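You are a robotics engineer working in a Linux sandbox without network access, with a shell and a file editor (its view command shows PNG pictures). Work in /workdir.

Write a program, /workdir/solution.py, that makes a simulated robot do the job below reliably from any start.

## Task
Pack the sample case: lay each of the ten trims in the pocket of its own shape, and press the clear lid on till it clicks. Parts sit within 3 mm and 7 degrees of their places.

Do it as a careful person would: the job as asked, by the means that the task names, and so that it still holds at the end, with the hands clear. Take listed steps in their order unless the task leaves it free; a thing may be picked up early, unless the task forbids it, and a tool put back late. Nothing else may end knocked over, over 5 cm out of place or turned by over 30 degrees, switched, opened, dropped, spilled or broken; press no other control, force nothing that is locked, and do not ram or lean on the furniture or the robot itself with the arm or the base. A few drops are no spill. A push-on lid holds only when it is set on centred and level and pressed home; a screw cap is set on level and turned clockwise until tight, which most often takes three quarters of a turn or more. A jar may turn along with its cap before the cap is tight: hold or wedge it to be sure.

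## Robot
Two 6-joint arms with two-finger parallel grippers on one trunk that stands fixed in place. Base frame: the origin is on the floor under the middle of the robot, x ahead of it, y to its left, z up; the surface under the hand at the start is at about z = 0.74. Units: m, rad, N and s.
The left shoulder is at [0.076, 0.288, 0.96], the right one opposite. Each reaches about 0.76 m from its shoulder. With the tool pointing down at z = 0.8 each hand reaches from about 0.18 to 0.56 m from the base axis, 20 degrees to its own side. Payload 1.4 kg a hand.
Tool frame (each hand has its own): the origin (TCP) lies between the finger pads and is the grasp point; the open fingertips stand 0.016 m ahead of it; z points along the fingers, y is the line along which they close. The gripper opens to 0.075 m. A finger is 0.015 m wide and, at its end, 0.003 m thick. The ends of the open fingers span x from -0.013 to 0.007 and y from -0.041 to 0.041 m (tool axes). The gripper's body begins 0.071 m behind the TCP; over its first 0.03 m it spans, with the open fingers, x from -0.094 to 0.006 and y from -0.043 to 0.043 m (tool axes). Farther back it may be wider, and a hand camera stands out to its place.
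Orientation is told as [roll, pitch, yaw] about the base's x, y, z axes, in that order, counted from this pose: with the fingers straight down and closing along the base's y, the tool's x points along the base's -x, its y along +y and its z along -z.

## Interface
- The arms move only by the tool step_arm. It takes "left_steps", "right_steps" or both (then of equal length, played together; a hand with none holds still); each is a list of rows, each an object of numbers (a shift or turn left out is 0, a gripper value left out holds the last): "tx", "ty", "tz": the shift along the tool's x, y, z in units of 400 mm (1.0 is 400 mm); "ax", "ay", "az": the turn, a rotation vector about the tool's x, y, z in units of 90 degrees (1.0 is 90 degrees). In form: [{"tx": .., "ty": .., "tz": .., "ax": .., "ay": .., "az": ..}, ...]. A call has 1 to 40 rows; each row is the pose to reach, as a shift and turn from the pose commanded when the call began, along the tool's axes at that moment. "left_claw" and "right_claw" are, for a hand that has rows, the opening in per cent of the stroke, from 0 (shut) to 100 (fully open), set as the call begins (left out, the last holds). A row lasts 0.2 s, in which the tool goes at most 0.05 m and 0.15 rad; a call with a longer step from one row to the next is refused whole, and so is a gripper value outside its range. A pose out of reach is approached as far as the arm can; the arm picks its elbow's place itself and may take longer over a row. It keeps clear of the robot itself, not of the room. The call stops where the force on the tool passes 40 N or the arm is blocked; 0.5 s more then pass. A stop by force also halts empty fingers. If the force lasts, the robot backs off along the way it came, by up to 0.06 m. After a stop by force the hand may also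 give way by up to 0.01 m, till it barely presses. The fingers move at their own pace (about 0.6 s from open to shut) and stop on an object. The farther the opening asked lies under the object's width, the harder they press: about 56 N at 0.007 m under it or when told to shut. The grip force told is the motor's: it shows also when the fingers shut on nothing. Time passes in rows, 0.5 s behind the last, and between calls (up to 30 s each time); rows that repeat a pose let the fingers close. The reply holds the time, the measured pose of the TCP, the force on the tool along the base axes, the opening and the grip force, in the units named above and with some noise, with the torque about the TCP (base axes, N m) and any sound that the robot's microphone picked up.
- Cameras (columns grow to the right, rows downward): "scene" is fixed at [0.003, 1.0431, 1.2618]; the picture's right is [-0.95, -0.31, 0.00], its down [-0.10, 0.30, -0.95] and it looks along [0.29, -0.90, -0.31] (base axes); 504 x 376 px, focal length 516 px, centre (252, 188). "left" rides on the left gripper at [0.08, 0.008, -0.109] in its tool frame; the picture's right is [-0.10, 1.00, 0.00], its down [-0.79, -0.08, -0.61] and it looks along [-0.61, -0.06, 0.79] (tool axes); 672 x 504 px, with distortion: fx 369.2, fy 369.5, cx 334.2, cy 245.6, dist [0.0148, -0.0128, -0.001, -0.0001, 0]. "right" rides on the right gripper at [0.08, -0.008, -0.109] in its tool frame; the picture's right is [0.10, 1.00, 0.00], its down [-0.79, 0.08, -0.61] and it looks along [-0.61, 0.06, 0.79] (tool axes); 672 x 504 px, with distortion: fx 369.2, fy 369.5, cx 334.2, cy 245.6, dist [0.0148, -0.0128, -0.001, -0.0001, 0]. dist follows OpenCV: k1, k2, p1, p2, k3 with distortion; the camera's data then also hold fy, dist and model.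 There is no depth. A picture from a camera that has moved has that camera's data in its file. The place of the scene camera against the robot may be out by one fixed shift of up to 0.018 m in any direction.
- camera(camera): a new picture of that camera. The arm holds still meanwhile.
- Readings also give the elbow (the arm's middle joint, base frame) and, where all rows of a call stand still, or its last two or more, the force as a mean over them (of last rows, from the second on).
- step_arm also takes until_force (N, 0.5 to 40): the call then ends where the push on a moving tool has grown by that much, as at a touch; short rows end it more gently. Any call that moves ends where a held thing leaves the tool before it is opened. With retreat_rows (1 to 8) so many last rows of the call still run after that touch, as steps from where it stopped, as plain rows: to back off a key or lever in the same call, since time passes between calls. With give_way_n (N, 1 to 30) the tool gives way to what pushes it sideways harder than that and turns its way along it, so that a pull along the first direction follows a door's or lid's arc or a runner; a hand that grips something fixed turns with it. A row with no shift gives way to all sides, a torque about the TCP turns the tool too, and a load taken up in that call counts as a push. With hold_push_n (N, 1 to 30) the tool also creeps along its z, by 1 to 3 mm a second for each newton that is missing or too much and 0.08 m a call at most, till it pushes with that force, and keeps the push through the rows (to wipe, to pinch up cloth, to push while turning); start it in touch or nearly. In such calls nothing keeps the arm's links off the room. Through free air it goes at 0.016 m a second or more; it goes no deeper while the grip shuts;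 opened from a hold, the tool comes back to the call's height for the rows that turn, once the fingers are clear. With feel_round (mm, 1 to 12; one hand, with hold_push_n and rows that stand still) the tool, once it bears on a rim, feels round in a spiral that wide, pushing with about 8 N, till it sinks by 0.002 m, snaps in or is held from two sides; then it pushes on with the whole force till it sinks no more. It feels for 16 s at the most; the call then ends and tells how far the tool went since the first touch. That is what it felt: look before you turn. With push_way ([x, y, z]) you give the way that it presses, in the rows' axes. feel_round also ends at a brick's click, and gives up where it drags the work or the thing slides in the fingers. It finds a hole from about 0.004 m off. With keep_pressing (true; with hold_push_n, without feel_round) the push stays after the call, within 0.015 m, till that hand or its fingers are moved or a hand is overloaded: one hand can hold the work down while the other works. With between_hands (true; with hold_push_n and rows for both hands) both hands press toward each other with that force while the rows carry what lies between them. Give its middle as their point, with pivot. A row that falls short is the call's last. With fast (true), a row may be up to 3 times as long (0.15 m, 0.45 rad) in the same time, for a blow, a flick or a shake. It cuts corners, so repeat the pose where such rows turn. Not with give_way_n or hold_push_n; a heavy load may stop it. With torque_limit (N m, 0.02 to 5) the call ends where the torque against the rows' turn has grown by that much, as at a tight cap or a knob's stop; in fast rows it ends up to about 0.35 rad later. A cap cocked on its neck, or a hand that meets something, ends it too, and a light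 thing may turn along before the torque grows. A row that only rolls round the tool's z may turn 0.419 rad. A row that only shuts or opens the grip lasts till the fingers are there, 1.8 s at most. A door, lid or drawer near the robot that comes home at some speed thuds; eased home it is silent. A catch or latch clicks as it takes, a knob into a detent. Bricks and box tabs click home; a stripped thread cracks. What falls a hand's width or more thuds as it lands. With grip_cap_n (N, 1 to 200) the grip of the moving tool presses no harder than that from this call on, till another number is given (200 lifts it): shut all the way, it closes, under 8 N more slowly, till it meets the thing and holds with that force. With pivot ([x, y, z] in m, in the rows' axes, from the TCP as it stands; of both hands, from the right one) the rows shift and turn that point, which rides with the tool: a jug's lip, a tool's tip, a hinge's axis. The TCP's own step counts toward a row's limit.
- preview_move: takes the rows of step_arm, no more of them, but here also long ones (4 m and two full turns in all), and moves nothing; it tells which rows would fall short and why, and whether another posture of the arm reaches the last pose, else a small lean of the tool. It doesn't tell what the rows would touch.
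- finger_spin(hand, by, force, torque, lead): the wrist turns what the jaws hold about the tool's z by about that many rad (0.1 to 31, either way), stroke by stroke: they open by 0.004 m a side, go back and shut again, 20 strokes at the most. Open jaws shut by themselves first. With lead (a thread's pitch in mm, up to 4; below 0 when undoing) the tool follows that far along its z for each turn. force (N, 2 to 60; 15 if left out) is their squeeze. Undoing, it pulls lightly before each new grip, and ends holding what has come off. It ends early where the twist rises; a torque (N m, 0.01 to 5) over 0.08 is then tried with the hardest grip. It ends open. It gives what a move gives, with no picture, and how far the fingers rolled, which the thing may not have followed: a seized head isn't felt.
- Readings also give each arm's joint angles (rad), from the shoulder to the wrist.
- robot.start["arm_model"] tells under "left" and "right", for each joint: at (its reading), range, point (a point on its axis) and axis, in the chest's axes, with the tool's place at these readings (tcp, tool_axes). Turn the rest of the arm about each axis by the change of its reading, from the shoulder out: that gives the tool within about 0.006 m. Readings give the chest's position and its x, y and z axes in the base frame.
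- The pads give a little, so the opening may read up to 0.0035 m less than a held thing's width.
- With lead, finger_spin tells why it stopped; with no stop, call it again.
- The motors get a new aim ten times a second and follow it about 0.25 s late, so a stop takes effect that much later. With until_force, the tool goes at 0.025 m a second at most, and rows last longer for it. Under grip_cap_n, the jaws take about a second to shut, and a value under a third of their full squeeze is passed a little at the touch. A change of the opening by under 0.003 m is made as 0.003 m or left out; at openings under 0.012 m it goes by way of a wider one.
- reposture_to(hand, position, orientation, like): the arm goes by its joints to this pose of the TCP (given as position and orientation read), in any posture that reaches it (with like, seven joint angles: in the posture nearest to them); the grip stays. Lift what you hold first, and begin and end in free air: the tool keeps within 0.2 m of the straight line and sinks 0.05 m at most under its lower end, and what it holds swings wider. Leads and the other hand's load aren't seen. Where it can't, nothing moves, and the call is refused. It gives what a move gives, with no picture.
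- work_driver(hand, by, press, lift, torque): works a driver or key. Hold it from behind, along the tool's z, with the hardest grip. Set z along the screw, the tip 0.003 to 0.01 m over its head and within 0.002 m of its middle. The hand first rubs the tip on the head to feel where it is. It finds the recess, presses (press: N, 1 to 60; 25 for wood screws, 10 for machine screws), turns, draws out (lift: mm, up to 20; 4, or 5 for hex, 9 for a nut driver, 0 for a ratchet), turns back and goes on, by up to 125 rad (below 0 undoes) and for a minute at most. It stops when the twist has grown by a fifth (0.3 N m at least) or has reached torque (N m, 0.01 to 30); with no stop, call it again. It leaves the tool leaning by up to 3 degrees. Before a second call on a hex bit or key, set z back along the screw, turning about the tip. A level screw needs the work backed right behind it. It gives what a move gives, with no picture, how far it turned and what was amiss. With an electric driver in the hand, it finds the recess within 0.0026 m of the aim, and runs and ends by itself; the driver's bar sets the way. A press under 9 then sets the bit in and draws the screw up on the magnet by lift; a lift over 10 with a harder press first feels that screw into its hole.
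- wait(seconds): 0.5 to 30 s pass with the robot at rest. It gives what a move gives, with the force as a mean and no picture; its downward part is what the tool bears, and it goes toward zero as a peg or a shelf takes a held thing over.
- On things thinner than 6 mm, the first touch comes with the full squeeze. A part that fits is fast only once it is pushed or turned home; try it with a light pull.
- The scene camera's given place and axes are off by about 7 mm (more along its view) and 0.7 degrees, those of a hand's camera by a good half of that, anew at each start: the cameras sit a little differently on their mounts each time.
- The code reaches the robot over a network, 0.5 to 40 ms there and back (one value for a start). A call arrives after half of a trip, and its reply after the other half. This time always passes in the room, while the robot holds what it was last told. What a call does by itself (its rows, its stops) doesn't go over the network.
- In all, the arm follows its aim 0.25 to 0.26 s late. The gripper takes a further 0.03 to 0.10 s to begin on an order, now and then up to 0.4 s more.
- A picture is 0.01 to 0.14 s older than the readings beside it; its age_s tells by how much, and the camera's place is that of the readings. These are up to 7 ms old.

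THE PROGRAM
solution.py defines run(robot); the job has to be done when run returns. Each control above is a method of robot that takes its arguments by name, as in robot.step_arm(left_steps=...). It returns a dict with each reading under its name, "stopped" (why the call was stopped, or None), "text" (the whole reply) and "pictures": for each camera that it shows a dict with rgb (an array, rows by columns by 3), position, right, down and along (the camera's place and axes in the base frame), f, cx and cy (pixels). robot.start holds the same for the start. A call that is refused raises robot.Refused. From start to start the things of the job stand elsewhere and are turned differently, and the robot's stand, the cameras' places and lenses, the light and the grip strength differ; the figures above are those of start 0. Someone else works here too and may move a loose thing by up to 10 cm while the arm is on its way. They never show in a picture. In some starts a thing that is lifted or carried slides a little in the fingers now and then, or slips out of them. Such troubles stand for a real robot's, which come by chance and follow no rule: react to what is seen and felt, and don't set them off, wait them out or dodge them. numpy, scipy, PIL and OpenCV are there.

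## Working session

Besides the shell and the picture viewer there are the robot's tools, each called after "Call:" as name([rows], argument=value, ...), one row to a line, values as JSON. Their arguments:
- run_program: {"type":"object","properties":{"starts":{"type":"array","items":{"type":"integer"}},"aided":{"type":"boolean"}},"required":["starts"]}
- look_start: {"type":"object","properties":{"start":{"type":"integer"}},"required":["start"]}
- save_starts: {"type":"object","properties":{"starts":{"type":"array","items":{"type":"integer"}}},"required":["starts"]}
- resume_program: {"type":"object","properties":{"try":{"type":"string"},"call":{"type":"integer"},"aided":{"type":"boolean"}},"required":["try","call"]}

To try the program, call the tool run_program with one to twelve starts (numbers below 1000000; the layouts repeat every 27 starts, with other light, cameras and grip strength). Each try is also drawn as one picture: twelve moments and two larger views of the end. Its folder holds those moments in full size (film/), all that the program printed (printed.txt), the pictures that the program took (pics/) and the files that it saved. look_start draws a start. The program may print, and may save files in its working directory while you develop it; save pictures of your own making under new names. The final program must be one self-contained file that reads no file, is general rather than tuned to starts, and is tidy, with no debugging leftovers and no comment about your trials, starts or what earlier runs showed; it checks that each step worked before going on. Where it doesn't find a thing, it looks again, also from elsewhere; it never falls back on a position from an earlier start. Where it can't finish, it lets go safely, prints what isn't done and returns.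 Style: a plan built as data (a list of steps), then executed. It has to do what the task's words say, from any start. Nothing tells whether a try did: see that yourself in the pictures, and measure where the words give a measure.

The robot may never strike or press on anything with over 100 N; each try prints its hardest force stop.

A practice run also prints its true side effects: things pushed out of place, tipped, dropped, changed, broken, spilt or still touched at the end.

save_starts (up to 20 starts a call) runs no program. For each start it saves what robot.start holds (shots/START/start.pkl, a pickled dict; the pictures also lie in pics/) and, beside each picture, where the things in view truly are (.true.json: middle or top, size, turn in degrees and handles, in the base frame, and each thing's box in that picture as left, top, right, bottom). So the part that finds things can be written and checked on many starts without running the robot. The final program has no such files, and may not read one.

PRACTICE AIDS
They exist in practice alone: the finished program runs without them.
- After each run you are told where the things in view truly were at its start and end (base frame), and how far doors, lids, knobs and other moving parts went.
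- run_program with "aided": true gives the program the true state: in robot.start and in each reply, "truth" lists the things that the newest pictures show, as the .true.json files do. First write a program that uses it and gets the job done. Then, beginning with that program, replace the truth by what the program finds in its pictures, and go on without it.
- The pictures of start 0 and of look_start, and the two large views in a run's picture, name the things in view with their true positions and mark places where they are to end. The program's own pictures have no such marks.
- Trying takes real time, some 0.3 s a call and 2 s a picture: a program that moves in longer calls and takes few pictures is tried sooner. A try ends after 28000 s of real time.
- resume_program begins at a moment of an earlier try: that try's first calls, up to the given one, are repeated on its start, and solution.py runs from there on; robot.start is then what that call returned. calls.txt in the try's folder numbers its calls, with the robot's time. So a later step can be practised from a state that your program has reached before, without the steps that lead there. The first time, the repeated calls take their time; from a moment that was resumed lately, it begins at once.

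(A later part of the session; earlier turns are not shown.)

Call:
run_program(starts=[0,8,7,11], aided=true)

```text
start 0: the program ran to its end; ended at 1890 s after 1350 calls; force stops 0; side effects: none; picture: runs/017_start0/film.png
truly, at the start (base frame, m): sample case middle [0.33, -0.01, 0.75], turned -90.0 degrees; strap buckle middle [0.515, 0.177, 0.746], turned 119.0 degrees; round ring middle [0.385, -0.207, 0.745], turned 162.0 degrees; wedge cord lock middle [0.29, -0.184, 0.746], turned 99.0 degrees; strap slider middle [0.602, 0.2, 0.745], turned -86.0 degrees; triangle ring middle [0.314, -0.24, 0.745], turned -133.0 degrees; oval cord lock middle [0.587, 0.124, 0.746], turned 111.0 degrees; strap hook middle [0.495, -0.252, 0.745], turned 153.0 degrees; half-round ring middle [0.634, -0.012, 0.745], turned -41.0 degrees; ladder lock middle [0.616, -0.229, 0.745], turned -61.0 degrees; bell cord end middle [0.219, 0.065, 0.747], turned -86.0 degrees; sample case lid middle [0.484, -0.016, 0.764], turned -90.0 degrees; drum hood middle [0.285, -0.337, 0.75], turned -90.0 degrees; baffle ring middle [0.38, -0.36, 0.749], turned -90.0 degrees; separator drum middle [0.471, -0.358, 0.776], turned -140.0 degrees; blue toggle button middle [0.324, 0.301, 0.759], turned -90.0 degrees
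truly, at the end (base frame, m): sample case middle [0.329, -0.009, 0.75], turned -90.0 degrees; strap buckle middle [0.359, 0.091, 0.762], turned -90.0 degrees; round ring middle [0.361, 0.041, 0.761], turned -163.0 degrees; wedge cord lock middle [0.359, -0.009, 0.762], turned -92.0 degrees; strap slider middle [0.36, -0.058, 0.761], turned -88.0 degrees; triangle ring middle [0.361, -0.11, 0.761], turned -90.0 degrees; oval cord lock middle [0.299, 0.092, 0.762], turned 90.0 degrees; strap hook middle [0.298, 0.04, 0.761], turned -91.0 degrees; half-round ring middle [0.297, -0.01, 0.761], turned -90.0 degrees; ladder lock middle [0.3, -0.059, 0.761], turned -89.0 degrees; bell cord end middle [0.298, -0.11, 0.763], turned -90.0 degrees; sample case lid middle [0.329, -0.009, 0.776], turned -90.0 degrees; toggle spring middle [0.28, 0.436, 0.753], turned -90.0 degrees; spring holder middle [0.28, 0.49, 0.744], turned -90.0 degrees; rotor middle [0.258, -0.501, 0.747], turned -70.0 degrees; small thumb nut middle [0.258, -0.565, 0.747], turned -90.0 degrees
lay the bell cord end in its pocket: stopped in row 13 (right hand): the held thing left the tool; the commanded pose is now the measured one
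lay the bell cord end in its pocket: a pose is out of reach
lay the strap hook in its pocket: stopped in row 14 (right hand): the held thing left the tool; the commanded pose is now the measured one
lay the strap buckle in its pocket: the strap buckle is not where it was
lay the strap buckle in its pocket: the strap buckle does not lie in its pocket
lay the strap buckle in its pocket: the strap buckle does not lie in its pocket
lay the strap buckle in its pocket: the strap buckle was not gripped
lay the oval cord lock in its pocket: the case is not where it was
lay the oval cord lock in its pocket: the case is not where it was
lay the oval cord lock in its pocket: the case is not where it was
lay the oval cord lock in its pocket: the case is not where it was
lay the ladder lock in its pocket: the ladder lock does not go into its seat
lay the ladder lock in its pocket: the ladder lock does not lie in its pocket
lay the ladder lock in its pocket: the ladder lock was not gripped
lay the ladder lock in its pocket: the ladder lock has moved
check the pockets: the case is not where it was
check the pockets: the way is out of reach
check the pockets: the way is out of reach
check the pockets: the way is out of reach
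lay the strap buckle in its pocket: the way is out of reach
lay the strap buckle in its pocket: the way is out of reach
lay the strap buckle in its pocket: the way is out of reach
lay the strap buckle in its pocket: the way is out of reach
lay the ladder lock in its pocket: the ladder lock does not lie in its pocket
lay the oval cord lock in its pocket: the case is not where it was
lay the oval cord lock in its pocket: the case is not where it was
lay the oval cord lock in its pocket: the case is not where it was
lay the oval cord lock in its pocket: the case is not where it was
lay the oval cord lock in its pocket: the oval cord lock does not lie in its pocket
the case is packed and closed

start 8: the program ran to its end; ended at 2618 s after 1804 calls; force stops 0; side effects: none; picture: runs/017_start8/film.png
truly, at the start (base frame, m): sample case middle [0.28, 0.04, 0.75], turned -90.0 degrees; strap buckle middle [0.427, 0.289, 0.746], turned -42.0 degrees; round ring middle [0.408, -0.206, 0.745], turned -10.0 degrees; wedge cord lock middle [0.567, -0.227, 0.746], turned 161.0 degrees; strap slider middle [0.264, 0.221, 0.745], turned -99.0 degrees; triangle ring middle [0.277, -0.155, 0.745], turned 44.0 degrees; oval cord lock middle [0.338, 0.273, 0.746], turned -32.0 degrees; strap hook middle [0.203, -0.157, 0.745], turned 43.0 degrees; half-round ring middle [0.201, 0.232, 0.745], turned 128.0 degrees; ladder lock middle [0.485, -0.111, 0.745], turned 111.0 degrees; bell cord end middle [0.542, 0.046, 0.747], turned 19.0 degrees; sample case lid middle [0.441, 0.079, 0.764], turned -91.0 degrees; blue toggle button middle [0.274, 0.351, 0.759], turned -90.0 degrees; red toggle button middle [0.226, 0.351, 0.759], turned -90.0 degrees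; drum hood middle [0.235, -0.287, 0.75], turned -90.0 degrees; baffle ring middle [0.33, -0.31, 0.749], turned -90.0 degrees
truly, at the end (base frame, m): sample case middle [0.28, 0.04, 0.75], turned -90.0 degrees; strap buckle middle [0.311, 0.14, 0.762], turned -90.0 degrees; round ring middle [0.31, 0.089, 0.761], turned 130.0 degrees; wedge cord lock middle [0.312, 0.039, 0.762], turned 90.0 degrees; strap slider middle [0.309, -0.011, 0.761], turned -90.0 degrees; triangle ring middle [0.314, -0.06, 0.761], turned -90.0 degrees; oval cord lock middle [0.249, 0.14, 0.762], turned -90.0 degrees; strap hook middle [0.187, -0.16, 0.745], turned 43.0 degrees; half-round ring middle [0.201, 0.232, 0.745], turned 128.0 degrees; ladder lock middle [0.251, -0.01, 0.761], turned -90.0 degrees; bell cord end middle [0.25, -0.06, 0.763], turned -91.0 degrees; sample case lid middle [0.441, 0.079, 0.764], turned -91.0 degrees; yellow toggle button middle [0.274, 0.399, 0.759], turned -90.0 degrees; green toggle button middle [0.226, 0.399, 0.759], turned -90.0 degrees; separator base middle [0.345, -0.505, 0.779], turned -90.0 degrees; small thumb nut middle [0.208, -0.515, 0.747], turned -90.0 degrees
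ge cord lock was not gripped
lay the wedge cord lock in its pocket: the wedge cord lock was not gripped
lay the wedge cord lock in its pocket: the wedge cord lock does not go into its seat
lay the bell cord end in its pocket: the bell cord end does not go into its seat
lay the half-round ring in its pocket: the way is out of reach
lay the half-round ring in its pocket: the way is out of reach
lay the half-round ring in its pocket: the way is out of reach
lay the half-round ring in its pocket: the way is out of reach
lay the strap hook in its pocket: the strap hook cannot be reached
lay the ladder lock in its pocket: the ladder lock cannot be seated as it is held
lay the ladder lock in its pocket: the ladder lock does not go into its seat
lay the ladder lock in its pocket: the way is out of reach
lay the ladder lock in its pocket: the ladder lock does not go into its seat
lay the wedge cord lock in its pocket: a pose is out of reach
lay the wedge cord lock in its pocket: the wedge cord lock does not go into its seat
check the pockets: the case is not where it was
lay the half-round ring in its pocket: the way is out of reach
lay the half-round ring in its pocket: the way is out of reach
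lay the half-round ring in its pocket: the way is out of reach
lay the half-round ring in its pocket: the way is out of reach
lay the strap hook in its pocket: the strap hook cannot be reached
lay the ladder lock in its pocket: the ladder lock does not go into its seat
check the pockets: the case is not where it was
lay the half-round ring in its pocket: the way is out of reach
lay the half-round ring in its pocket: the way is out of reach
lay the half-round ring in its pocket: the way is out of reach
lay the half-round ring in its pocket: the way is out of reach
lay the strap hook in its pocket: the strap hook cannot be reached
check the pockets: the case is not where it was
lay the half-round ring in its pocket: the way is out of reach
lay the half-round ring in its pocket: the way is out of reach
lay the half-round ring in its pocket: the way is out of reach
lay the half-round ring in its pocket: the way is out of reach
lay the strap hook in its pocket: the strap hook cannot be reached
lay the ladder lock in its pocket: the ladder lock does not lie in its pocket
lay the ladder lock in its pocket: the ladder lock has moved
lay the ladder lock in its pocket: the ladder lock has moved
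check the pockets: the case is not where it was
not done: strap hook, half-round ring, lid

start 7: the program ran to its end; ended at 945 s after 820 calls; force stops 0; side effects: none; picture: runs/017_start7/film.png
truly, at the start (base frame, m): sample case middle [0.406, -0.023, 0.75], turned -84.0 degrees; strap buckle middle [0.575, 0.179, 0.746], turned 69.0 degrees; round ring middle [0.7, -0.26, 0.745], turned -73.0 degrees; wedge cord lock middle [0.54, -0.247, 0.746], turned 63.0 degrees; strap slider middle [0.659, -0.192, 0.745], turned 86.0 degrees; triangle ring middle [0.359, -0.202, 0.745], turned -79.0 degrees; oval cord lock middle [0.591, 0.267, 0.746], turned 93.0 degrees; strap hook middle [0.551, -0.095, 0.745], turned 80.0 degrees; half-round ring middle [0.557, 0.043, 0.745], turned 2.0 degrees; ladder lock middle [0.437, -0.216, 0.745], turned -11.0 degrees; bell cord end middle [0.407, 0.217, 0.747], turned -33.0 degrees; sample case lid middle [0.749, 0.087, 0.764], turned -96.0 degrees; drum hood middle [0.385, -0.337, 0.75], turned -90.0 degrees; toggle spring middle [0.38, 0.436, 0.753], turned -90.0 degrees; toggle spring middle [0.38, 0.472, 0.753], turned -90.0 degrees; toggle spring middle [0.38, 0.508, 0.753], turned -90.0 degrees
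truly, at the end (base frame, m): sample case middle [0.406, -0.023, 0.75], turned -84.0 degrees; strap buckle middle [0.575, 0.179, 0.746], turned 69.0 degrees; round ring middle [0.7, -0.26, 0.745], turned -73.0 degrees; wedge cord lock middle [0.54, -0.247, 0.746], turned 63.0 degrees; strap slider middle [0.659, -0.192, 0.745], turned 86.0 degrees; triangle ring middle [0.359, -0.202, 0.745], turned -79.0 degrees; oval cord lock middle [0.591, 0.267, 0.746], turned 93.0 degrees; strap hook middle [0.551, -0.095, 0.745], turned 80.0 degrees; half-round ring middle [0.557, 0.043, 0.745], turned 2.0 degrees; ladder lock middle [0.437, -0.216, 0.745], turned -11.0 degrees; bell cord end middle [0.407, 0.217, 0.747], turned -33.0 degrees; sample case lid middle [0.749, 0.087, 0.764], turned -96.0 degrees; rotor middle [0.358, -0.501, 0.747], turned -70.0 degrees; small thumb nut middle [0.358, -0.565, 0.747], turned -90.0 degrees; floor disc middle [0.352, -0.423, 0.745], turned -90.0 degrees; green toggle button middle [0.376, 0.349, 0.759], turned -90.0 degrees
survey the table: the way is out of reach
survey the table: the way is out of reach
survey the table: the way is out of reach
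survey the table: the way is out of reach
survey the table: the way is out of reach
survey the table: the way is out of reach
survey the table: the way is out of reach
survey the table: the way is out of reach
survey the table: the way is out of reach
survey the table: the way is out of reach
survey the table: the way is out of reach
survey the table: the way is out of reach
not done: strap buckle, round ring, wedge cord lock, strap slider, triangle ring, oval cord lock, strap hook, half-round ring, ladder lock, bell cord end, lid

start 11: the program ran to its end; ended at 955 s after 820 calls; force stops 0; side effects: none; picture: runs/017_start11/film.png
truly, at the start (base frame, m): sample case middle [0.419, -0.008, 0.75], turned -89.0 degrees; strap buckle middle [0.554, 0.209, 0.746], turned 141.0 degrees; round ring middle [0.547, -0.255, 0.745], turned -117.0 degrees; wedge cord lock middle [0.42, -0.185, 0.746], turned -156.0 degrees; strap slider middle [0.709, 0.067, 0.745], turned 95.0 degrees; triangle ring middle [0.358, -0.2, 0.745], turned -74.0 degrees; oval cord lock middle [0.512, 0.327, 0.746], turned 109.0 degrees; strap hook middle [0.61, -0.21, 0.745], turned 152.0 degrees; half-round ring middle [0.346, 0.21, 0.745], turned -86.0 degrees; ladder lock middle [0.732, -0.222, 0.745], turned -24.0 degrees; bell cord end middle [0.754, 0.084, 0.747], turned 64.0 degrees; sample case lid middle [0.588, -0.014, 0.764], turned -87.0 degrees; drum hood middle [0.385, -0.337, 0.75], turned -90.0 degrees; baffle ring middle [0.48, -0.36, 0.749], turned -90.0 degrees; red toggle button middle [0.376, 0.301, 0.759], turned -90.0 degrees; blue toggle button middle [0.424, 0.301, 0.759], turned -90.0 degrees
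truly, at the end (base frame, m): sample case middle [0.419, -0.008, 0.75], turned -89.0 degrees; strap buckle middle [0.554, 0.209, 0.746], turned 141.0 degrees; round ring middle [0.547, -0.255, 0.745], turned -117.0 degrees; wedge cord lock middle [0.42, -0.185, 0.746], turned -156.0 degrees; strap slider middle [0.709, 0.067, 0.745], turned 95.0 degrees; triangle ring middle [0.358, -0.2, 0.745], turned -74.0 degrees; oval cord lock middle [0.512, 0.327, 0.746], turned 109.0 degrees; strap hook middle [0.61, -0.21, 0.745], turned 152.0 degrees; half-round ring middle [0.346, 0.21, 0.745], turned -86.0 degrees; ladder lock middle [0.732, -0.222, 0.745], turned -24.0 degrees; bell cord end middle [0.754, 0.084, 0.747], turned 64.0 degrees; sample case lid middle [0.588, -0.014, 0.764], turned -87.0 degrees; spring holder middle [0.38, 0.49, 0.744], turned -90.0 degrees; rotor middle [0.358, -0.501, 0.747], turned -70.0 degrees; small thumb nut middle [0.358, -0.565, 0.747], turned -90.0 degrees; green toggle button middle [0.376, 0.349, 0.759], turned -90.0 degrees
survey the table: the way is out of reach
survey the table: the way is out of reach
survey the table: the way is out of reach
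survey the table: the way is out of reach
survey the table: the way is out of reach
survey the table: the way is out of reach
survey the table: the way is out of reach
survey the table: the way is out of reach
survey the table: the way is out of reach
survey the table: the way is out of reach
survey the table: the way is out of reach
survey the table: the way is out of reach
not done: strap buckle, round ring, wedge cord lock, strap slider, triangle ring, oval cord lock, strap hook, half-round ring, ladder lock, bell cord end, lid
```

```bash
cd /workdir; wc -l src/*.py; ls runs; cat dev/build.sh
```

```text
  166 src/arm.py
   92 src/bench.py
   69 src/calib.py
   49 src/exp_base.py
  143 src/find.py
  170 src/geom.py
  514 src/job.py
  224 src/models.py
   86 src/motion.py
  212 src/plan.py
   83 src/shapes.py
  154 src/view.py
 1962 total
003_start7
004_start0
005_start0
006_start0
006_start6
007_start0
008_start0
009_start0
009_start11
009_start6
009_start7
010_start0
010_start11
010_start16
010_start22
010_start24
010_start4
010_start6
010_start7
011_start0
011_start4
012_start0
012_start8
013_start0
013_start7
014_start0
014_start8
015_start0
015_start8
016_start11
016_start16
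016_start24
016_start7
017_start0
017_start11
017_start7
017_start8
#!/bin/sh
cd /workdir/src
cat geom.py shapes.py view.py models.py find.py arm.py calib.py bench.py plan.py motion.py job.py "$@" ../dev/rec.py > ../solution.py
python -m py_compile ../solution.py && echo built
```

```bash
cd /workdir; cat src/geom.py src/view.py src/models.py
```

```text
import contextlib
import copy
import functools
import itertools
import math
import time
from dataclasses import dataclass

import cv2
import numpy as np
from scipy.spatial.transform import Rotation

# ---------------------------------------------------------------- geometry

DOWN = np.diag([-1.0, 1.0, -1.0])
UP = np.array([0.0, 0.0, 1.0])


def rot(v):
    return cv2.Rodrigues(np.asarray(v, float).reshape(3, 1))[0]


def rotvec(R):
    return Rotation.from_matrix(R).as_rotvec()


def rx(a):
    c, s = math.cos(a), math.sin(a)
    return np.array([[1, 0, 0], [0, c, -s], [0, s, c]])


def ry(a):
    c, s = math.cos(a), math.sin(a)
    return np.array([[c, 0, s], [0, 1, 0], [-s, 0, c]])


def rz(a):
    c, s = math.cos(a), math.sin(a)
    return np.array([[c, -s, 0], [s, c, 0], [0, 0, 1]])


def pose(R=None, p=(0, 0, 0)):
    T = np.eye(4)
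    if R is not None:
        T[:3, :3] = R
    T[:3, 3] = p
    return T


def shift(x=0.0, y=0.0, z=0.0):
    return pose(None, (x, y, z))


def inv(T):
    return pose(T[:3, :3].T, -T[:3, :3].T @ T[:3, 3])


def apply(T, P):
    return np.asarray(P) @ T[:3, :3].T + T[:3, 3]


def twist(v):
    """Pose from a shift and a rotation vector."""
    return pose(rot(v[3:6]), v[:3])


def untwist(T):
    return np.r_[T[:3, 3], rotvec(T[:3, :3])]


def wrap(a):
    return (a + math.pi) % (2 * math.pi) - math.pi


def yaw_of(T):
    return math.atan2(T[1, 0], T[0, 0])


def tilt_of(T):
    return math.acos(min(1.0, abs(T[2, 2])))


def flat(x, y, z, yaw):
    return pose(rz(yaw), (x, y, z))


def levelled(T, z):
    return flat(T[0, 3], T[1, 3], z, yaw_of(T))


def apart(A, B, radius):
    """The most by which points within a radius differ between two poses."""
    step = untwist(inv(A) @ B)
    return np.linalg.norm(step[:3]) + radius * np.linalg.norm(step[3:])


# -------------------------------------------------------------- kinematics
# Joint vector: base turn, shoulder, elbow, wrist pitch, wrist swing, roll;
# all zero with the upper arm upright, the forearm level and the tool down.

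SIDE = {"left": 1.0, "right": -1.0}
BASE_X, BASE_Y, SHOULDER_R, SHOULDER_Z = 0.06, 0.3, 0.02, 0.96
UPPER, FORE_X, FORE_Z, WRIST, HAND_X, HAND_Z = 0.264, 0.245, 0.06, 0.074, 0.044, 0.1663
FORE, FORE_ANGLE = math.hypot(FORE_X, FORE_Z), math.atan2(FORE_X, FORE_Z)
LEAST_BEND = 0.22
PLINTH = np.array([0.16, 0.86])     # how far ahead and how high the robot's stand reaches
JOINT_LOW = np.array([-2.5, -1.536, -1.536, -3.107, -1.536, -2.059])
JOINT_HIGH = np.array([2.5, 2.059, 0.8, -0.035, 1.536, 2.059])


def joints_from_reading(side, angles):
    q, s, h = angles, SIDE[side], math.pi / 2
    return np.array([-s * q[0], q[1], q[3] - h, q[4] - h, s * (q[5] - h), s * q[6]])


def chain(side, q):
    """Tool pose, and a point on each joint's axis with that axis."""
    R1 = rz(q[0])
    p1 = np.array([BASE_X, BASE_Y * SIDE[side], SHOULDER_Z])
    p2 = p1 + R1[:, 0] * SHOULDER_R
    p3 = p2 + (R1 @ ry(q[1]))[:, 2] * UPPER
    p4 = p3 + R1 @ ry(q[1] + q[2]) @ (FORE_X, 0, FORE_Z)
    R4 = R1 @ ry(q[1] + q[2] + q[3])
    p5 = p4 - R4[:, 2] * WRIST
    R5 = R4 @ rx(q[4])
    R = R5 @ rz(q[5]) @ DOWN
    axes = np.array([R1[:, 2], R1[:, 1], R1[:, 1], R1[:, 1], R4[:, 0], R5[:, 2]])
    return pose(R, p5 + R @ (HAND_X, 0, HAND_Z)), np.array([p1, p2, p3, p4, p5, p5]), axes


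def forward(side, q):
    return chain(side, q)[0]


def inverse(side, T, margin=0.0):
    """Joints for a tool pose, or None where it is out of reach."""
    w = T[:3, 3] - T[:3, :3] @ (HAND_X, 0, HAND_Z) - (BASE_X, BASE_Y * SIDE[side], SHOULDER_Z)
    turn = math.atan2(w[1], w[0])
    M = rz(-turn) @ T[:3, :3] @ DOWN
    pitch = math.atan2(M[0, 2], M[2, 2])
    swing = -math.asin(max(-1.0, min(1.0, M[1, 2])))
    roll = math.atan2(M[1, 0], M[1, 1])
    r = math.hypot(w[0], w[1]) - SHOULDER_R + WRIST * math.sin(pitch)
    z = w[2] + WRIST * math.cos(pitch)
    c = (r * r + z * z - UPPER ** 2 - FORE ** 2) / (2 * UPPER * FORE)
    if abs(c) > 1:
        return None
    bend = math.acos(c)
    shoulder = math.atan2(r, z) - math.atan2(FORE * math.sin(bend), UPPER + FORE * math.cos(bend))
    elbow = bend - FORE_ANGLE
    q = np.array([turn, shoulder, elbow, pitch - shoulder - elbow, swing, roll])
    if np.any(q < JOINT_LOW + margin) or np.any(q > JOINT_HIGH - margin):
        return None
    return q


def tool_pose(x, y, z, yaw=0.0, lean=0.0):
    """Fingers down, turned by yaw, and leaning forward about their closing line."""
    return pose(rz(yaw) @ ry(-lean) @ DOWN, (x, y, z))


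def read_pose(reply, side):
    R = Rotation.from_euler("xyz", reply[side + "_orientation"]).as_matrix() @ DOWN
    return pose(R, reply[side + "_position"])


def camera_pose(picture):
    R = np.array([picture["right"], picture["down"], picture["along"]], float).T
    u, _, vt = np.linalg.svd(R)
    return pose(u @ vt, picture["position"])

# ------------------------------------------------------------------ pictures

TINT_AXES = np.array([[1 / 3, 1, 0], [1 / 3, -1, -1], [1 / 3, 0, 1]], np.float32)


class View:
    """One picture of a hand camera. Poses named `seen` are in the camera's frame."""

    def __init__(self, picture):
        self.rgb = np.asarray(picture["rgb"], np.float32)
        self.grey = self.rgb.mean(2)
        self.size = np.array(self.grey.shape[::-1])
        self.focal = np.array([picture["f"], picture.get("fy", picture["f"])])
        self.centre = np.array([picture["cx"], picture["cy"]])
        self.dist = np.array(picture.get("dist", np.zeros(5)), float)
        self.clear = np.ones(self.grey.shape, np.uint8)
        self.tint = np.log(cv2.GaussianBlur(self.rgb, (0, 0), 0.7) + 4) @ TINT_AXES

    def project(self, P):
        xy = np.clip(P[..., :2] / np.maximum(P[..., 2:], 1e-3), -1.6, 1.6)
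        x, y = xy[..., 0], xy[..., 1]
        k1, k2, p1, p2, k3 = self.dist
        r = x * x + y * y
        gain = 1 + r * (k1 + r * (k2 + r * k3))
        bent = np.stack([x * gain + 2 * p1 * x * y + p2 * (r + 2 * x * x),
                         y * gain + p1 * (r + 2 * y * y) + 2 * p2 * x * y], -1)
        return np.where(P[..., 2:] > 0.01, bent * self.focal + self.centre, -1000.0)

    def rays(self, uv):
        K = np.array([[self.focal[0], 0, self.centre[0]], [0, self.focal[1], self.centre[1]], [0, 0, 1]])
        xy = cv2.undistortPoints(np.asarray(uv, float).reshape(-1, 1, 2), K, self.dist)[:, 0]
        return np.c_[xy, np.ones(len(xy))]

    def onto(self, uv, seen, height=0.0):
        """Where the rays of these pixels meet the plane z = height of a frame."""
        eye = inv(seen)
        d = self.rays(uv) @ eye[:3, :3].T
        return eye[:3, 3] + d * ((height - eye[2, 3]) / np.minimum(d[:, 2], -1e-3))[:, None]

    def fill(self, mask, P, value, grow=0):
        """Paints a polygon, given in the camera's frame, into a mask."""
        if np.all(P[:, 2] > 0.011):
            polygon = [np.round(self.project(P) * 16).astype(np.int32)]
            cv2.fillPoly(mask, polygon, value, shift=4)
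            if grow:
                cv2.polylines(mask, polygon, True, value, 2 * grow, shift=4)

    def fill_hull(self, mask, P, value, grow=0):
        P = P[P[:, 2] > 0.011]
        if len(P) > 2:
            order = cv2.convexHull(self.project(P).astype(np.float32), returnPoints=False)[:, 0]
            self.fill(mask, P[order], value, grow)


def sample(image, uv, how=cv2.INTER_LINEAR):
    uv = np.asarray(uv, np.float32)
    shape = uv.shape[:-1]
    count = int(np.prod(shape))
    if count == 0:
        return np.zeros(shape + image.shape[2:], image.dtype)
    padded = np.zeros((-(-count // 1024) * 1024, 2), np.float32)
    padded[:count] = uv.reshape(-1, 2)
    out = cv2.remap(image, padded.reshape(-1, 1024, 2), None, how)
    return out.reshape((-1,) + image.shape[2:])[:count].reshape(shape + image.shape[2:])


def spaced(line, step, closed=True):
    """Evenly spaced points along a polyline, and its direction at each."""
    line = np.asarray(line, float)
    if closed:
        line = np.r_[line, line[:1]]
    run = np.r_[0, np.cumsum(np.linalg.norm(np.diff(line, axis=0), axis=1))]
    n = max(2, int(run[-1] / step))
    at = (np.arange(n) + 0.5) * run[-1] / n

    def along(s):
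        return np.stack([np.interp(s, run, column) for column in line.T], 1)

    way = along(at + step / 4) - along(at - step / 4)
    return along(at), way / np.linalg.norm(way, axis=1, keepdims=True)


def level_edges(outline, z, step, flip=False):
    """Edge samples (point, direction) of an outline in mm at height z. Seen from
    above, the side to the right of the direction is the outside unless flipped."""
    points, way = spaced(outline[::-1] if flip else outline, step)
    return np.c_[points / 1000, np.full(len(points), z), way, np.zeros(len(points))]


def edge_frames(view, seen, edges):
    """Pixel, unit normal (to the right of the direction) and camera point of each sample."""
    P = apply(seen, edges[:, :3])
    uv = view.project(P)
    way = view.project(P + 1e-4 * edges[:, 3:6] @ seen[:3, :3].T) - uv
    way /= np.linalg.norm(way, axis=1, keepdims=True) + 1e-12
    return uv, np.c_[-way[:, 1], way[:, 0]], P


def find_edges(image, clear, uv, normal, reach, signed):
    """Offset along the normal to the best edge, its strength, and whether it could be looked for.
    A signed edge must grow brighter along the normal."""
    steps = np.arange(-reach - 1, reach + 1.01, 0.5)
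    line = uv[:, None] + steps[:, None] * normal[:, None]
    aside = np.c_[normal[:, 1], -normal[:, 0]][:, None] * 0.7
    profile = sum(sample(image, line + k * aside, cv2.INTER_CUBIC) for k in (-1, 0, 1)) / 3
    visible = sample(clear, line[:, [0, len(steps) // 2, -1]], cv2.INTER_NEAREST).min(1) > 0
    slope = profile[:, 2:] - profile[:, :-2]
    if not signed:
        slope = np.sqrt((slope ** 2).mean(2))
    left, mid, right = slope[:, :-2], slope[:, 1:-1], slope[:, 2:]
    merit = np.where((mid >= left) & (mid > right), mid * np.exp(-0.5 * (steps[2:-2] / reach) ** 2), 0)
    rows, best = np.arange(len(uv)), merit.argmax(1)
    a, b, c = left[rows, best], mid[rows, best], right[rows, best]
    offset = steps[best + 2] + 0.25 * np.clip((a - c) / np.minimum(a - 2 * b + c, -1e-6), -1, 1)
    return offset, np.where(merit[rows, best] > 0, b, 0.0), visible


@dataclass
class Fit:
    seen: np.ndarray
    share: float = 0.0      # of the visible samples, those that lie on an edge
    count: int = 0          # samples that lie on an edge
    cover: float = 0.0      # of all samples, those that are visible
    score: float = 0.0      # for parts: edges, cover and colour in one number, up to 1


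def fit_edges(view, seen, edges_at, reaches, sigma, prior=None, signed=False, clear=None, faint=5.0):
    """Moves a model onto the picture's edges. `sigma` holds it to the prior pose, in the model's own axes."""
    image = view.grey if signed else view.rgb
    clear = view.clear if clear is None else clear
    prior = seen if prior is None else prior
    hold = np.diag(1 / np.square(sigma))
    fit = Fit(seen)
    for reach in reaches:
        edges = edges_at(seen)
        uv, normal, P = edge_frames(view, seen, edges)
        offset, strength, visible = find_edges(image, clear, uv, normal, reach, signed)
        found = visible & (strength > faint)
        if found.sum() < 8:
            return Fit(seen)
        nf = normal * view.focal / P[:, 2:]
        pull = np.c_[nf, -(nf * P[:, :2]).sum(1) / P[:, 2]] @ seen[:3, :3]
        J = np.c_[pull, np.cross(edges[:, :3], pull)]
        trust = found * np.minimum(1, strength / (3 * faint))
        away, step, scale = untwist(inv(prior) @ seen), np.zeros(6), 0.3 * reach
        for soft in (3, 1.5, 1, 1):
            weight = trust / (1 + ((offset - J @ step) / (soft * scale)) ** 2) ** 2 / (1.6 * scale) ** 2
            information = J.T @ (J * weight[:, None]) + hold
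            step = np.linalg.solve(information, J.T @ (weight * offset) - hold @ away)
        seen = seen @ twist(step)
        on_edge = found & (np.abs(offset - J @ step) < 0.6)
        fit = Fit(seen, on_edge.sum() / visible.sum(), int(on_edge.sum()), visible.mean())
    return fit

# -------------------------------------------------------------------- models

TABLE = 0.74
INSERT_TOP, POCKET_DEPTH, PRINT_DEPTH, POCKET_GAP = 0.021, 0.005, 0.0045, 1.7
INSERT, CASE_BASE = slot(0, 0, 249.7, 123.7, 0.5), slot(0, 0, 270, 144, 2)
FULL_OPEN, TIP_AHEAD = 0.075, 0.0155

# Cross-sections of a finger in mm: z, least x, greatest x, thickness.
FINGER = np.array([(15.5, -5, 6, 2.6), (1.4, -17.3, 6.1, 5.2), (-13, -31, 6.3, 7.9), (-62, -75, 6.5, 28.3)])
# The line that bounds a finger as its camera sees it: x, thickness, z.
FINGER_LINE = np.array([(6.44, 27.61, -60.43), (6.26, 7.89, -13.02), (6.01, 2.59, 15.84), (5.31, 0, 15.33),
                        (-5.09, 0, 15.23), (-17.3, 0, 1.44), (-31.06, 0.94, -13.51), (-55.7, 2.58, -41.33)])


def grid(centre, half, cell):
    """Points of a level grid round a centre, indexed [row, column] = [y, x]."""
    xs, ys = (np.arange(-round(h / cell), round(h / cell) + 1) * cell for h in np.broadcast_to(half, 2))
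    return np.stack(np.broadcast_arrays(xs, ys[:, None], 0.0), -1) + centre


def box(low, high):
    return np.array(list(itertools.product(*zip(low, high)))) / 1000


def finger_section(row, width, sign):
    z, x0, x1, thick = row
    return box((x0, 0, z), (x1, thick, z))[::2] * (1, sign, 1) + (0, sign * width / 2, 0)


def finger_edges(width):
    points, way = spaced(FINGER_LINE, 1.0, closed=False)
    edges = np.c_[points / 1000 + (0, width / 2, 0), way]
    return np.r_[edges, edges * (1, -1, 1, -1, 1, -1)]


def hide_hand(view, eye, width):
    """Marks the pixels that the hand covers; `eye` is the camera in the tool's frame."""
    for sign in (-1, 1):
        for a, b in zip(FINGER, FINGER[1:]):
            corners = np.r_[finger_section(a, width, sign), finger_section(b, width, sign)]
            view.fill_hull(view.clear, apply(inv(eye), corners), 0, 2)
    view.fill_hull(view.clear, apply(inv(eye), box((-94, -95, -100), (8, 95, -61))), 0, 2)


class Stencil:
    """A flat shape as a raster, for asking which points lie in it."""
    PER_MM = 5

    def __init__(self, outlines, holes=()):
        self.half = np.abs(np.vstack(outlines)).max(0) + 10
        self.image = np.zeros(np.ceil(2 * self.half[::-1] * self.PER_MM).astype(int), np.uint8)
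        for polygons, value in ((outlines, 1), (holes, 0)):
            for polygon in polygons:
                cv2.fillPoly(self.image, [np.round((polygon + self.half) * self.PER_MM * 16).astype(np.int32)],
                             value, shift=4)
        self.inward = (cv2.distanceTransform(self.image, cv2.DIST_L2, 5)
                       - cv2.distanceTransform(1 - self.image, cv2.DIST_L2, 5)) / self.PER_MM

    def depth(self, P):
        """How far, in mm, points given in m lie inside the shape."""
        uv = np.clip((P[..., :2] * 1000 + self.half) * self.PER_MM, 0, np.array(self.image.shape[::-1]) - 1)
        return sample(self.inward, uv, cv2.INTER_NEAREST)


def grown(outline, gap):
    points = (outline[:, None] + arc(0, 0, gap, 0, 345, 24)).reshape(-1, 2)
    return cv2.convexHull(points.astype(np.float32))[:, 0].astype(float)


def toward(eye, P, z):
    """Where the lines from the points to the eye cross the height z."""
    return P + (eye - P) * ((z - P[:, 2]) / (eye[2] - P[:, 2]))[:, None]


class CaseModel:
    """The case, with its origin in the middle of the insert's top."""

    def __init__(self):
        rims = [grown(shape.outline, POCKET_GAP) + shape.pocket for shape in TRIM_SHAPES]
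        holes = [hole + shape.pocket for shape in TRIM_SHAPES for hole in shape.holes]
        self.blocks = [(CASE_BASE, -INSERT_TOP, -0.010), (INSERT, -0.010, 0.0)]
        self.pockets = Stencil(rims)
        self.bright = Stencil([INSERT], rims)
        self.spots = Stencil(holes)
        self.top = np.vstack([level_edges(INSERT, 0, 2.0, flip=True)] + [level_edges(rim, 0, 1.5) for rim in rims])
        self.prints = np.vstack([level_edges(hole, -PRINT_DEPTH, 1.5, flip=True) for hole in holes])

    def edges(self, seen):
        open_to_view = self.pockets.depth(toward(inv(seen)[:3, 3], self.prints[:, :3], 0)) > 1.2
        return np.r_[self.top, self.prints[open_to_view]]

    def brightness(self, P):
        return (self.bright.depth(P) > 0) | (self.spots.depth(P) > 0)


CASE = CaseModel()


def box_surface(low, high, step):
    axes = [np.linspace(a, b, 2 + int((b - a) / step)) for a, b in zip(low, high)]
    points = np.array(list(itertools.product(*axes)))
    return points[np.any((points == low) | (points == high), 1)] / 1000


def finger_surface():
    levels = (15.5, 12, 8, 4, 0, -5, -11, -18, -26, -36, -48, -62)
    sections = [[np.interp(-z, -FINGER[:, 0], column) for column in FINGER.T] for z in levels]
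    return np.array([(x, y, z) for z, x0, x1, thick in sections for y in (0, thick)
                     for x in np.linspace(x0, x1, 2 + int((x1 - x0) / (4 + 0.1 * (16 - z))))]) / 1000


FINGER_SURFACE = finger_surface()
TIPS = box((-5, -2.6, 15.5), (6, 2.6, 15.5))
HAND_SURFACE = np.vstack([box_surface((-94, -52, -100), (7, 52, -71), 18),       # body
                          box_surface((-80, -35, -200), (-8, 35, -100), 30),     # wrist
                          box_surface((0, -20, -130), (72, 20, -108), 20),       # bracket
                          box_surface((77, -20, -130), (99, 20, -108), 12)])     # camera


def hand_surface(width):
    finger = FINGER_SURFACE + (0, width / 2, 0)
    return np.r_[finger, finger * (1, -1, 1), HAND_SURFACE]


@dataclass
class Grip:
    middle: np.ndarray      # of the closing line, level with the fingertips, in the part's frame
    turn: float
    width: float
    cost: float
    firm: bool              # whether it keeps the part square in the fingers

    @property
    def opening(self):
        return min(FULL_OPEN, self.width + (0.016 if self.firm else 0.022))

    @property
    def release(self):
        return min(FULL_OPEN, self.width + 0.007)


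class Part:
    """A trim or the lid, with its origin in its underside. Blocks are (outline, foot, top), the gripped one last."""

    def __init__(self, shape, blocks, depth, tips):
        self.shape, self.name, self.blocks = shape, shape.name, blocks
        self.height = shape.height / 1000
        self.stencil = Stencil([shape.outline], shape.holes)
        points = grid((0, 0, self.height), np.abs(shape.outline).max(0) / 1000, 0.001).reshape(-1, 3)
        self.face = points[self.stencil.depth(points) > 0.9]
        rim = spaced(grown(blocks[0][0], 0.05), 4.0)[0] / 1000
        self.rim = np.c_[rim, np.zeros(len(rim))]
        self.body = np.vstack([self.rim * scale for scale in (1, 0.85, 0.7, 0.5, 0.3, 0.1)])
        self.radius = np.linalg.norm(rim, axis=1).max()
        self.seats = [flat(*np.divide(shape.pocket, 1000), -depth, math.radians(turn)) for turn in shape.turns]
        self.grips = [self.grip(turn, point, tips, 0.15 * rank, True) for rank, (turn, point) in enumerate(shape.grips)]

    def grip(self, degrees, point, tips, cost, firm):
        turn = math.radians(degrees)
        line = (spaced(self.shape.outline, 0.5)[0] - point) @ rz(turn)[:2, :2]
        reach = line[np.abs(line[:, 1]) < 6, 0] / 1000
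        middle = np.r_[np.divide(point, 1000), tips] + rz(turn)[:, 0] * (reach.max() + reach.min()) / 2
        return Grip(middle, turn, np.ptp(reach), cost, firm)


def block_corners(block):
    outline, foot, top = block
    return np.vstack([np.c_[outline / 1000, np.full(len(outline), z)] for z in (foot, top)])


class Trim(Part):
    ROUNDING = 0.001

    def __init__(self, shape):
        super().__init__(shape, [(grown(shape.outline, 0.05), 0.0, shape.height / 1000)], POCKET_DEPTH,
                         max(0.0042, shape.height / 1000 - 0.0075))
        self.walls = np.vstack([level_edges(shape.outline, 0, 1.0)]
                               + [level_edges(hole, 0, 1.0, flip=True) for hole in shape.holes])
        centre = spaced(self.blocks[0][0], 1.0)[0].mean(0)
        self.grips += [self.grip(turn, point, POCKET_DEPTH + 0.0012, 1.0, True) for turn, point in shape.grips[::len(shape.grips) // 4 or 1]]
        self.grips += [self.grip(turn, centre, 0.003, 1.0, False) for turn in range(0, 180, 15)
                       if min(abs(turn - firm) for firm, _ in shape.grips) > 7]

    def edges(self, seen, feet=True):
        """The top edges of the walls, and the feet of those that face the camera and are not hidden."""
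        eye, r, foot, way = inv(seen)[:3, 3], self.ROUNDING, self.walls[:, :3], self.walls[:, 3:]
        out = np.cross(way, UP)
        sight = eye - foot - UP * self.height / 2
        angle = np.arctan2((sight * out).sum(1), sight[:, 2])[:, None]
        facing = angle[:, 0] > 0
        rim = foot + out * r * (np.cos(angle) - 1) + UP * (np.where(angle > 0, r, self.height - r) - r * np.sin(angle))
        crest = foot - 0.15 * r * out + UP * (self.height - 0.3 * r)
        hidden = np.max([self.stencil.depth(toward(eye, foot, self.height * part)) + 1.5 * part
                         for part in (0.25, 0.5, 0.75, 1.0)], 0) >= 0
        return np.r_[np.c_[rim, way][~facing | (~hidden & feet)], np.c_[crest, way][angle[:, 0] > 0.2]]


class Lid(Part):
    """The clear lid, known by the outlines of its top plate and of its dark, rounded handle."""
    PLATE, TOP, ROUNDING = slot(0, 0, 258, 132, 0.5), 0.024, 0.003

    def __init__(self, shape):
        super().__init__(shape, [(self.PLATE, 0.0, self.TOP), (shape.outline, self.TOP, shape.height / 1000)],
                         0.009, 0.030)
        self.plate = level_edges(self.PLATE, self.TOP - 0.0005, 3.0)
        self.core = box((-32, -5, 27), (32, 5, 45))
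        self.grips += [self.grip(90 + turn, (x, 0), 0.030, 1.0 + abs(turn) / 15, False)
                       for turn in (0, -12, 12) for x in (-20, 20)]

    def edges(self, seen):
        eye = inv(seen)[:3, 3]
        rays = self.core - eye
        order = cv2.convexHull((rays[:, :2] / -rays[:, 2:]).astype(np.float32), returnPoints=False)[:, 0]
        parts = [self.plate]
        for a, b in zip(self.core[order], np.roll(self.core[order], -1, 0)):
            points, along = spaced([a, b], 0.0015, closed=False)
            out = np.cross(a - eye, b - a)
            parts.append(np.c_[points + self.ROUNDING * out / np.linalg.norm(out), along])
        return np.vstack(parts)


TRIMS = [Trim(shape) for shape in TRIM_SHAPES]
LID = Lid(HANDLE_SHAPE)
```

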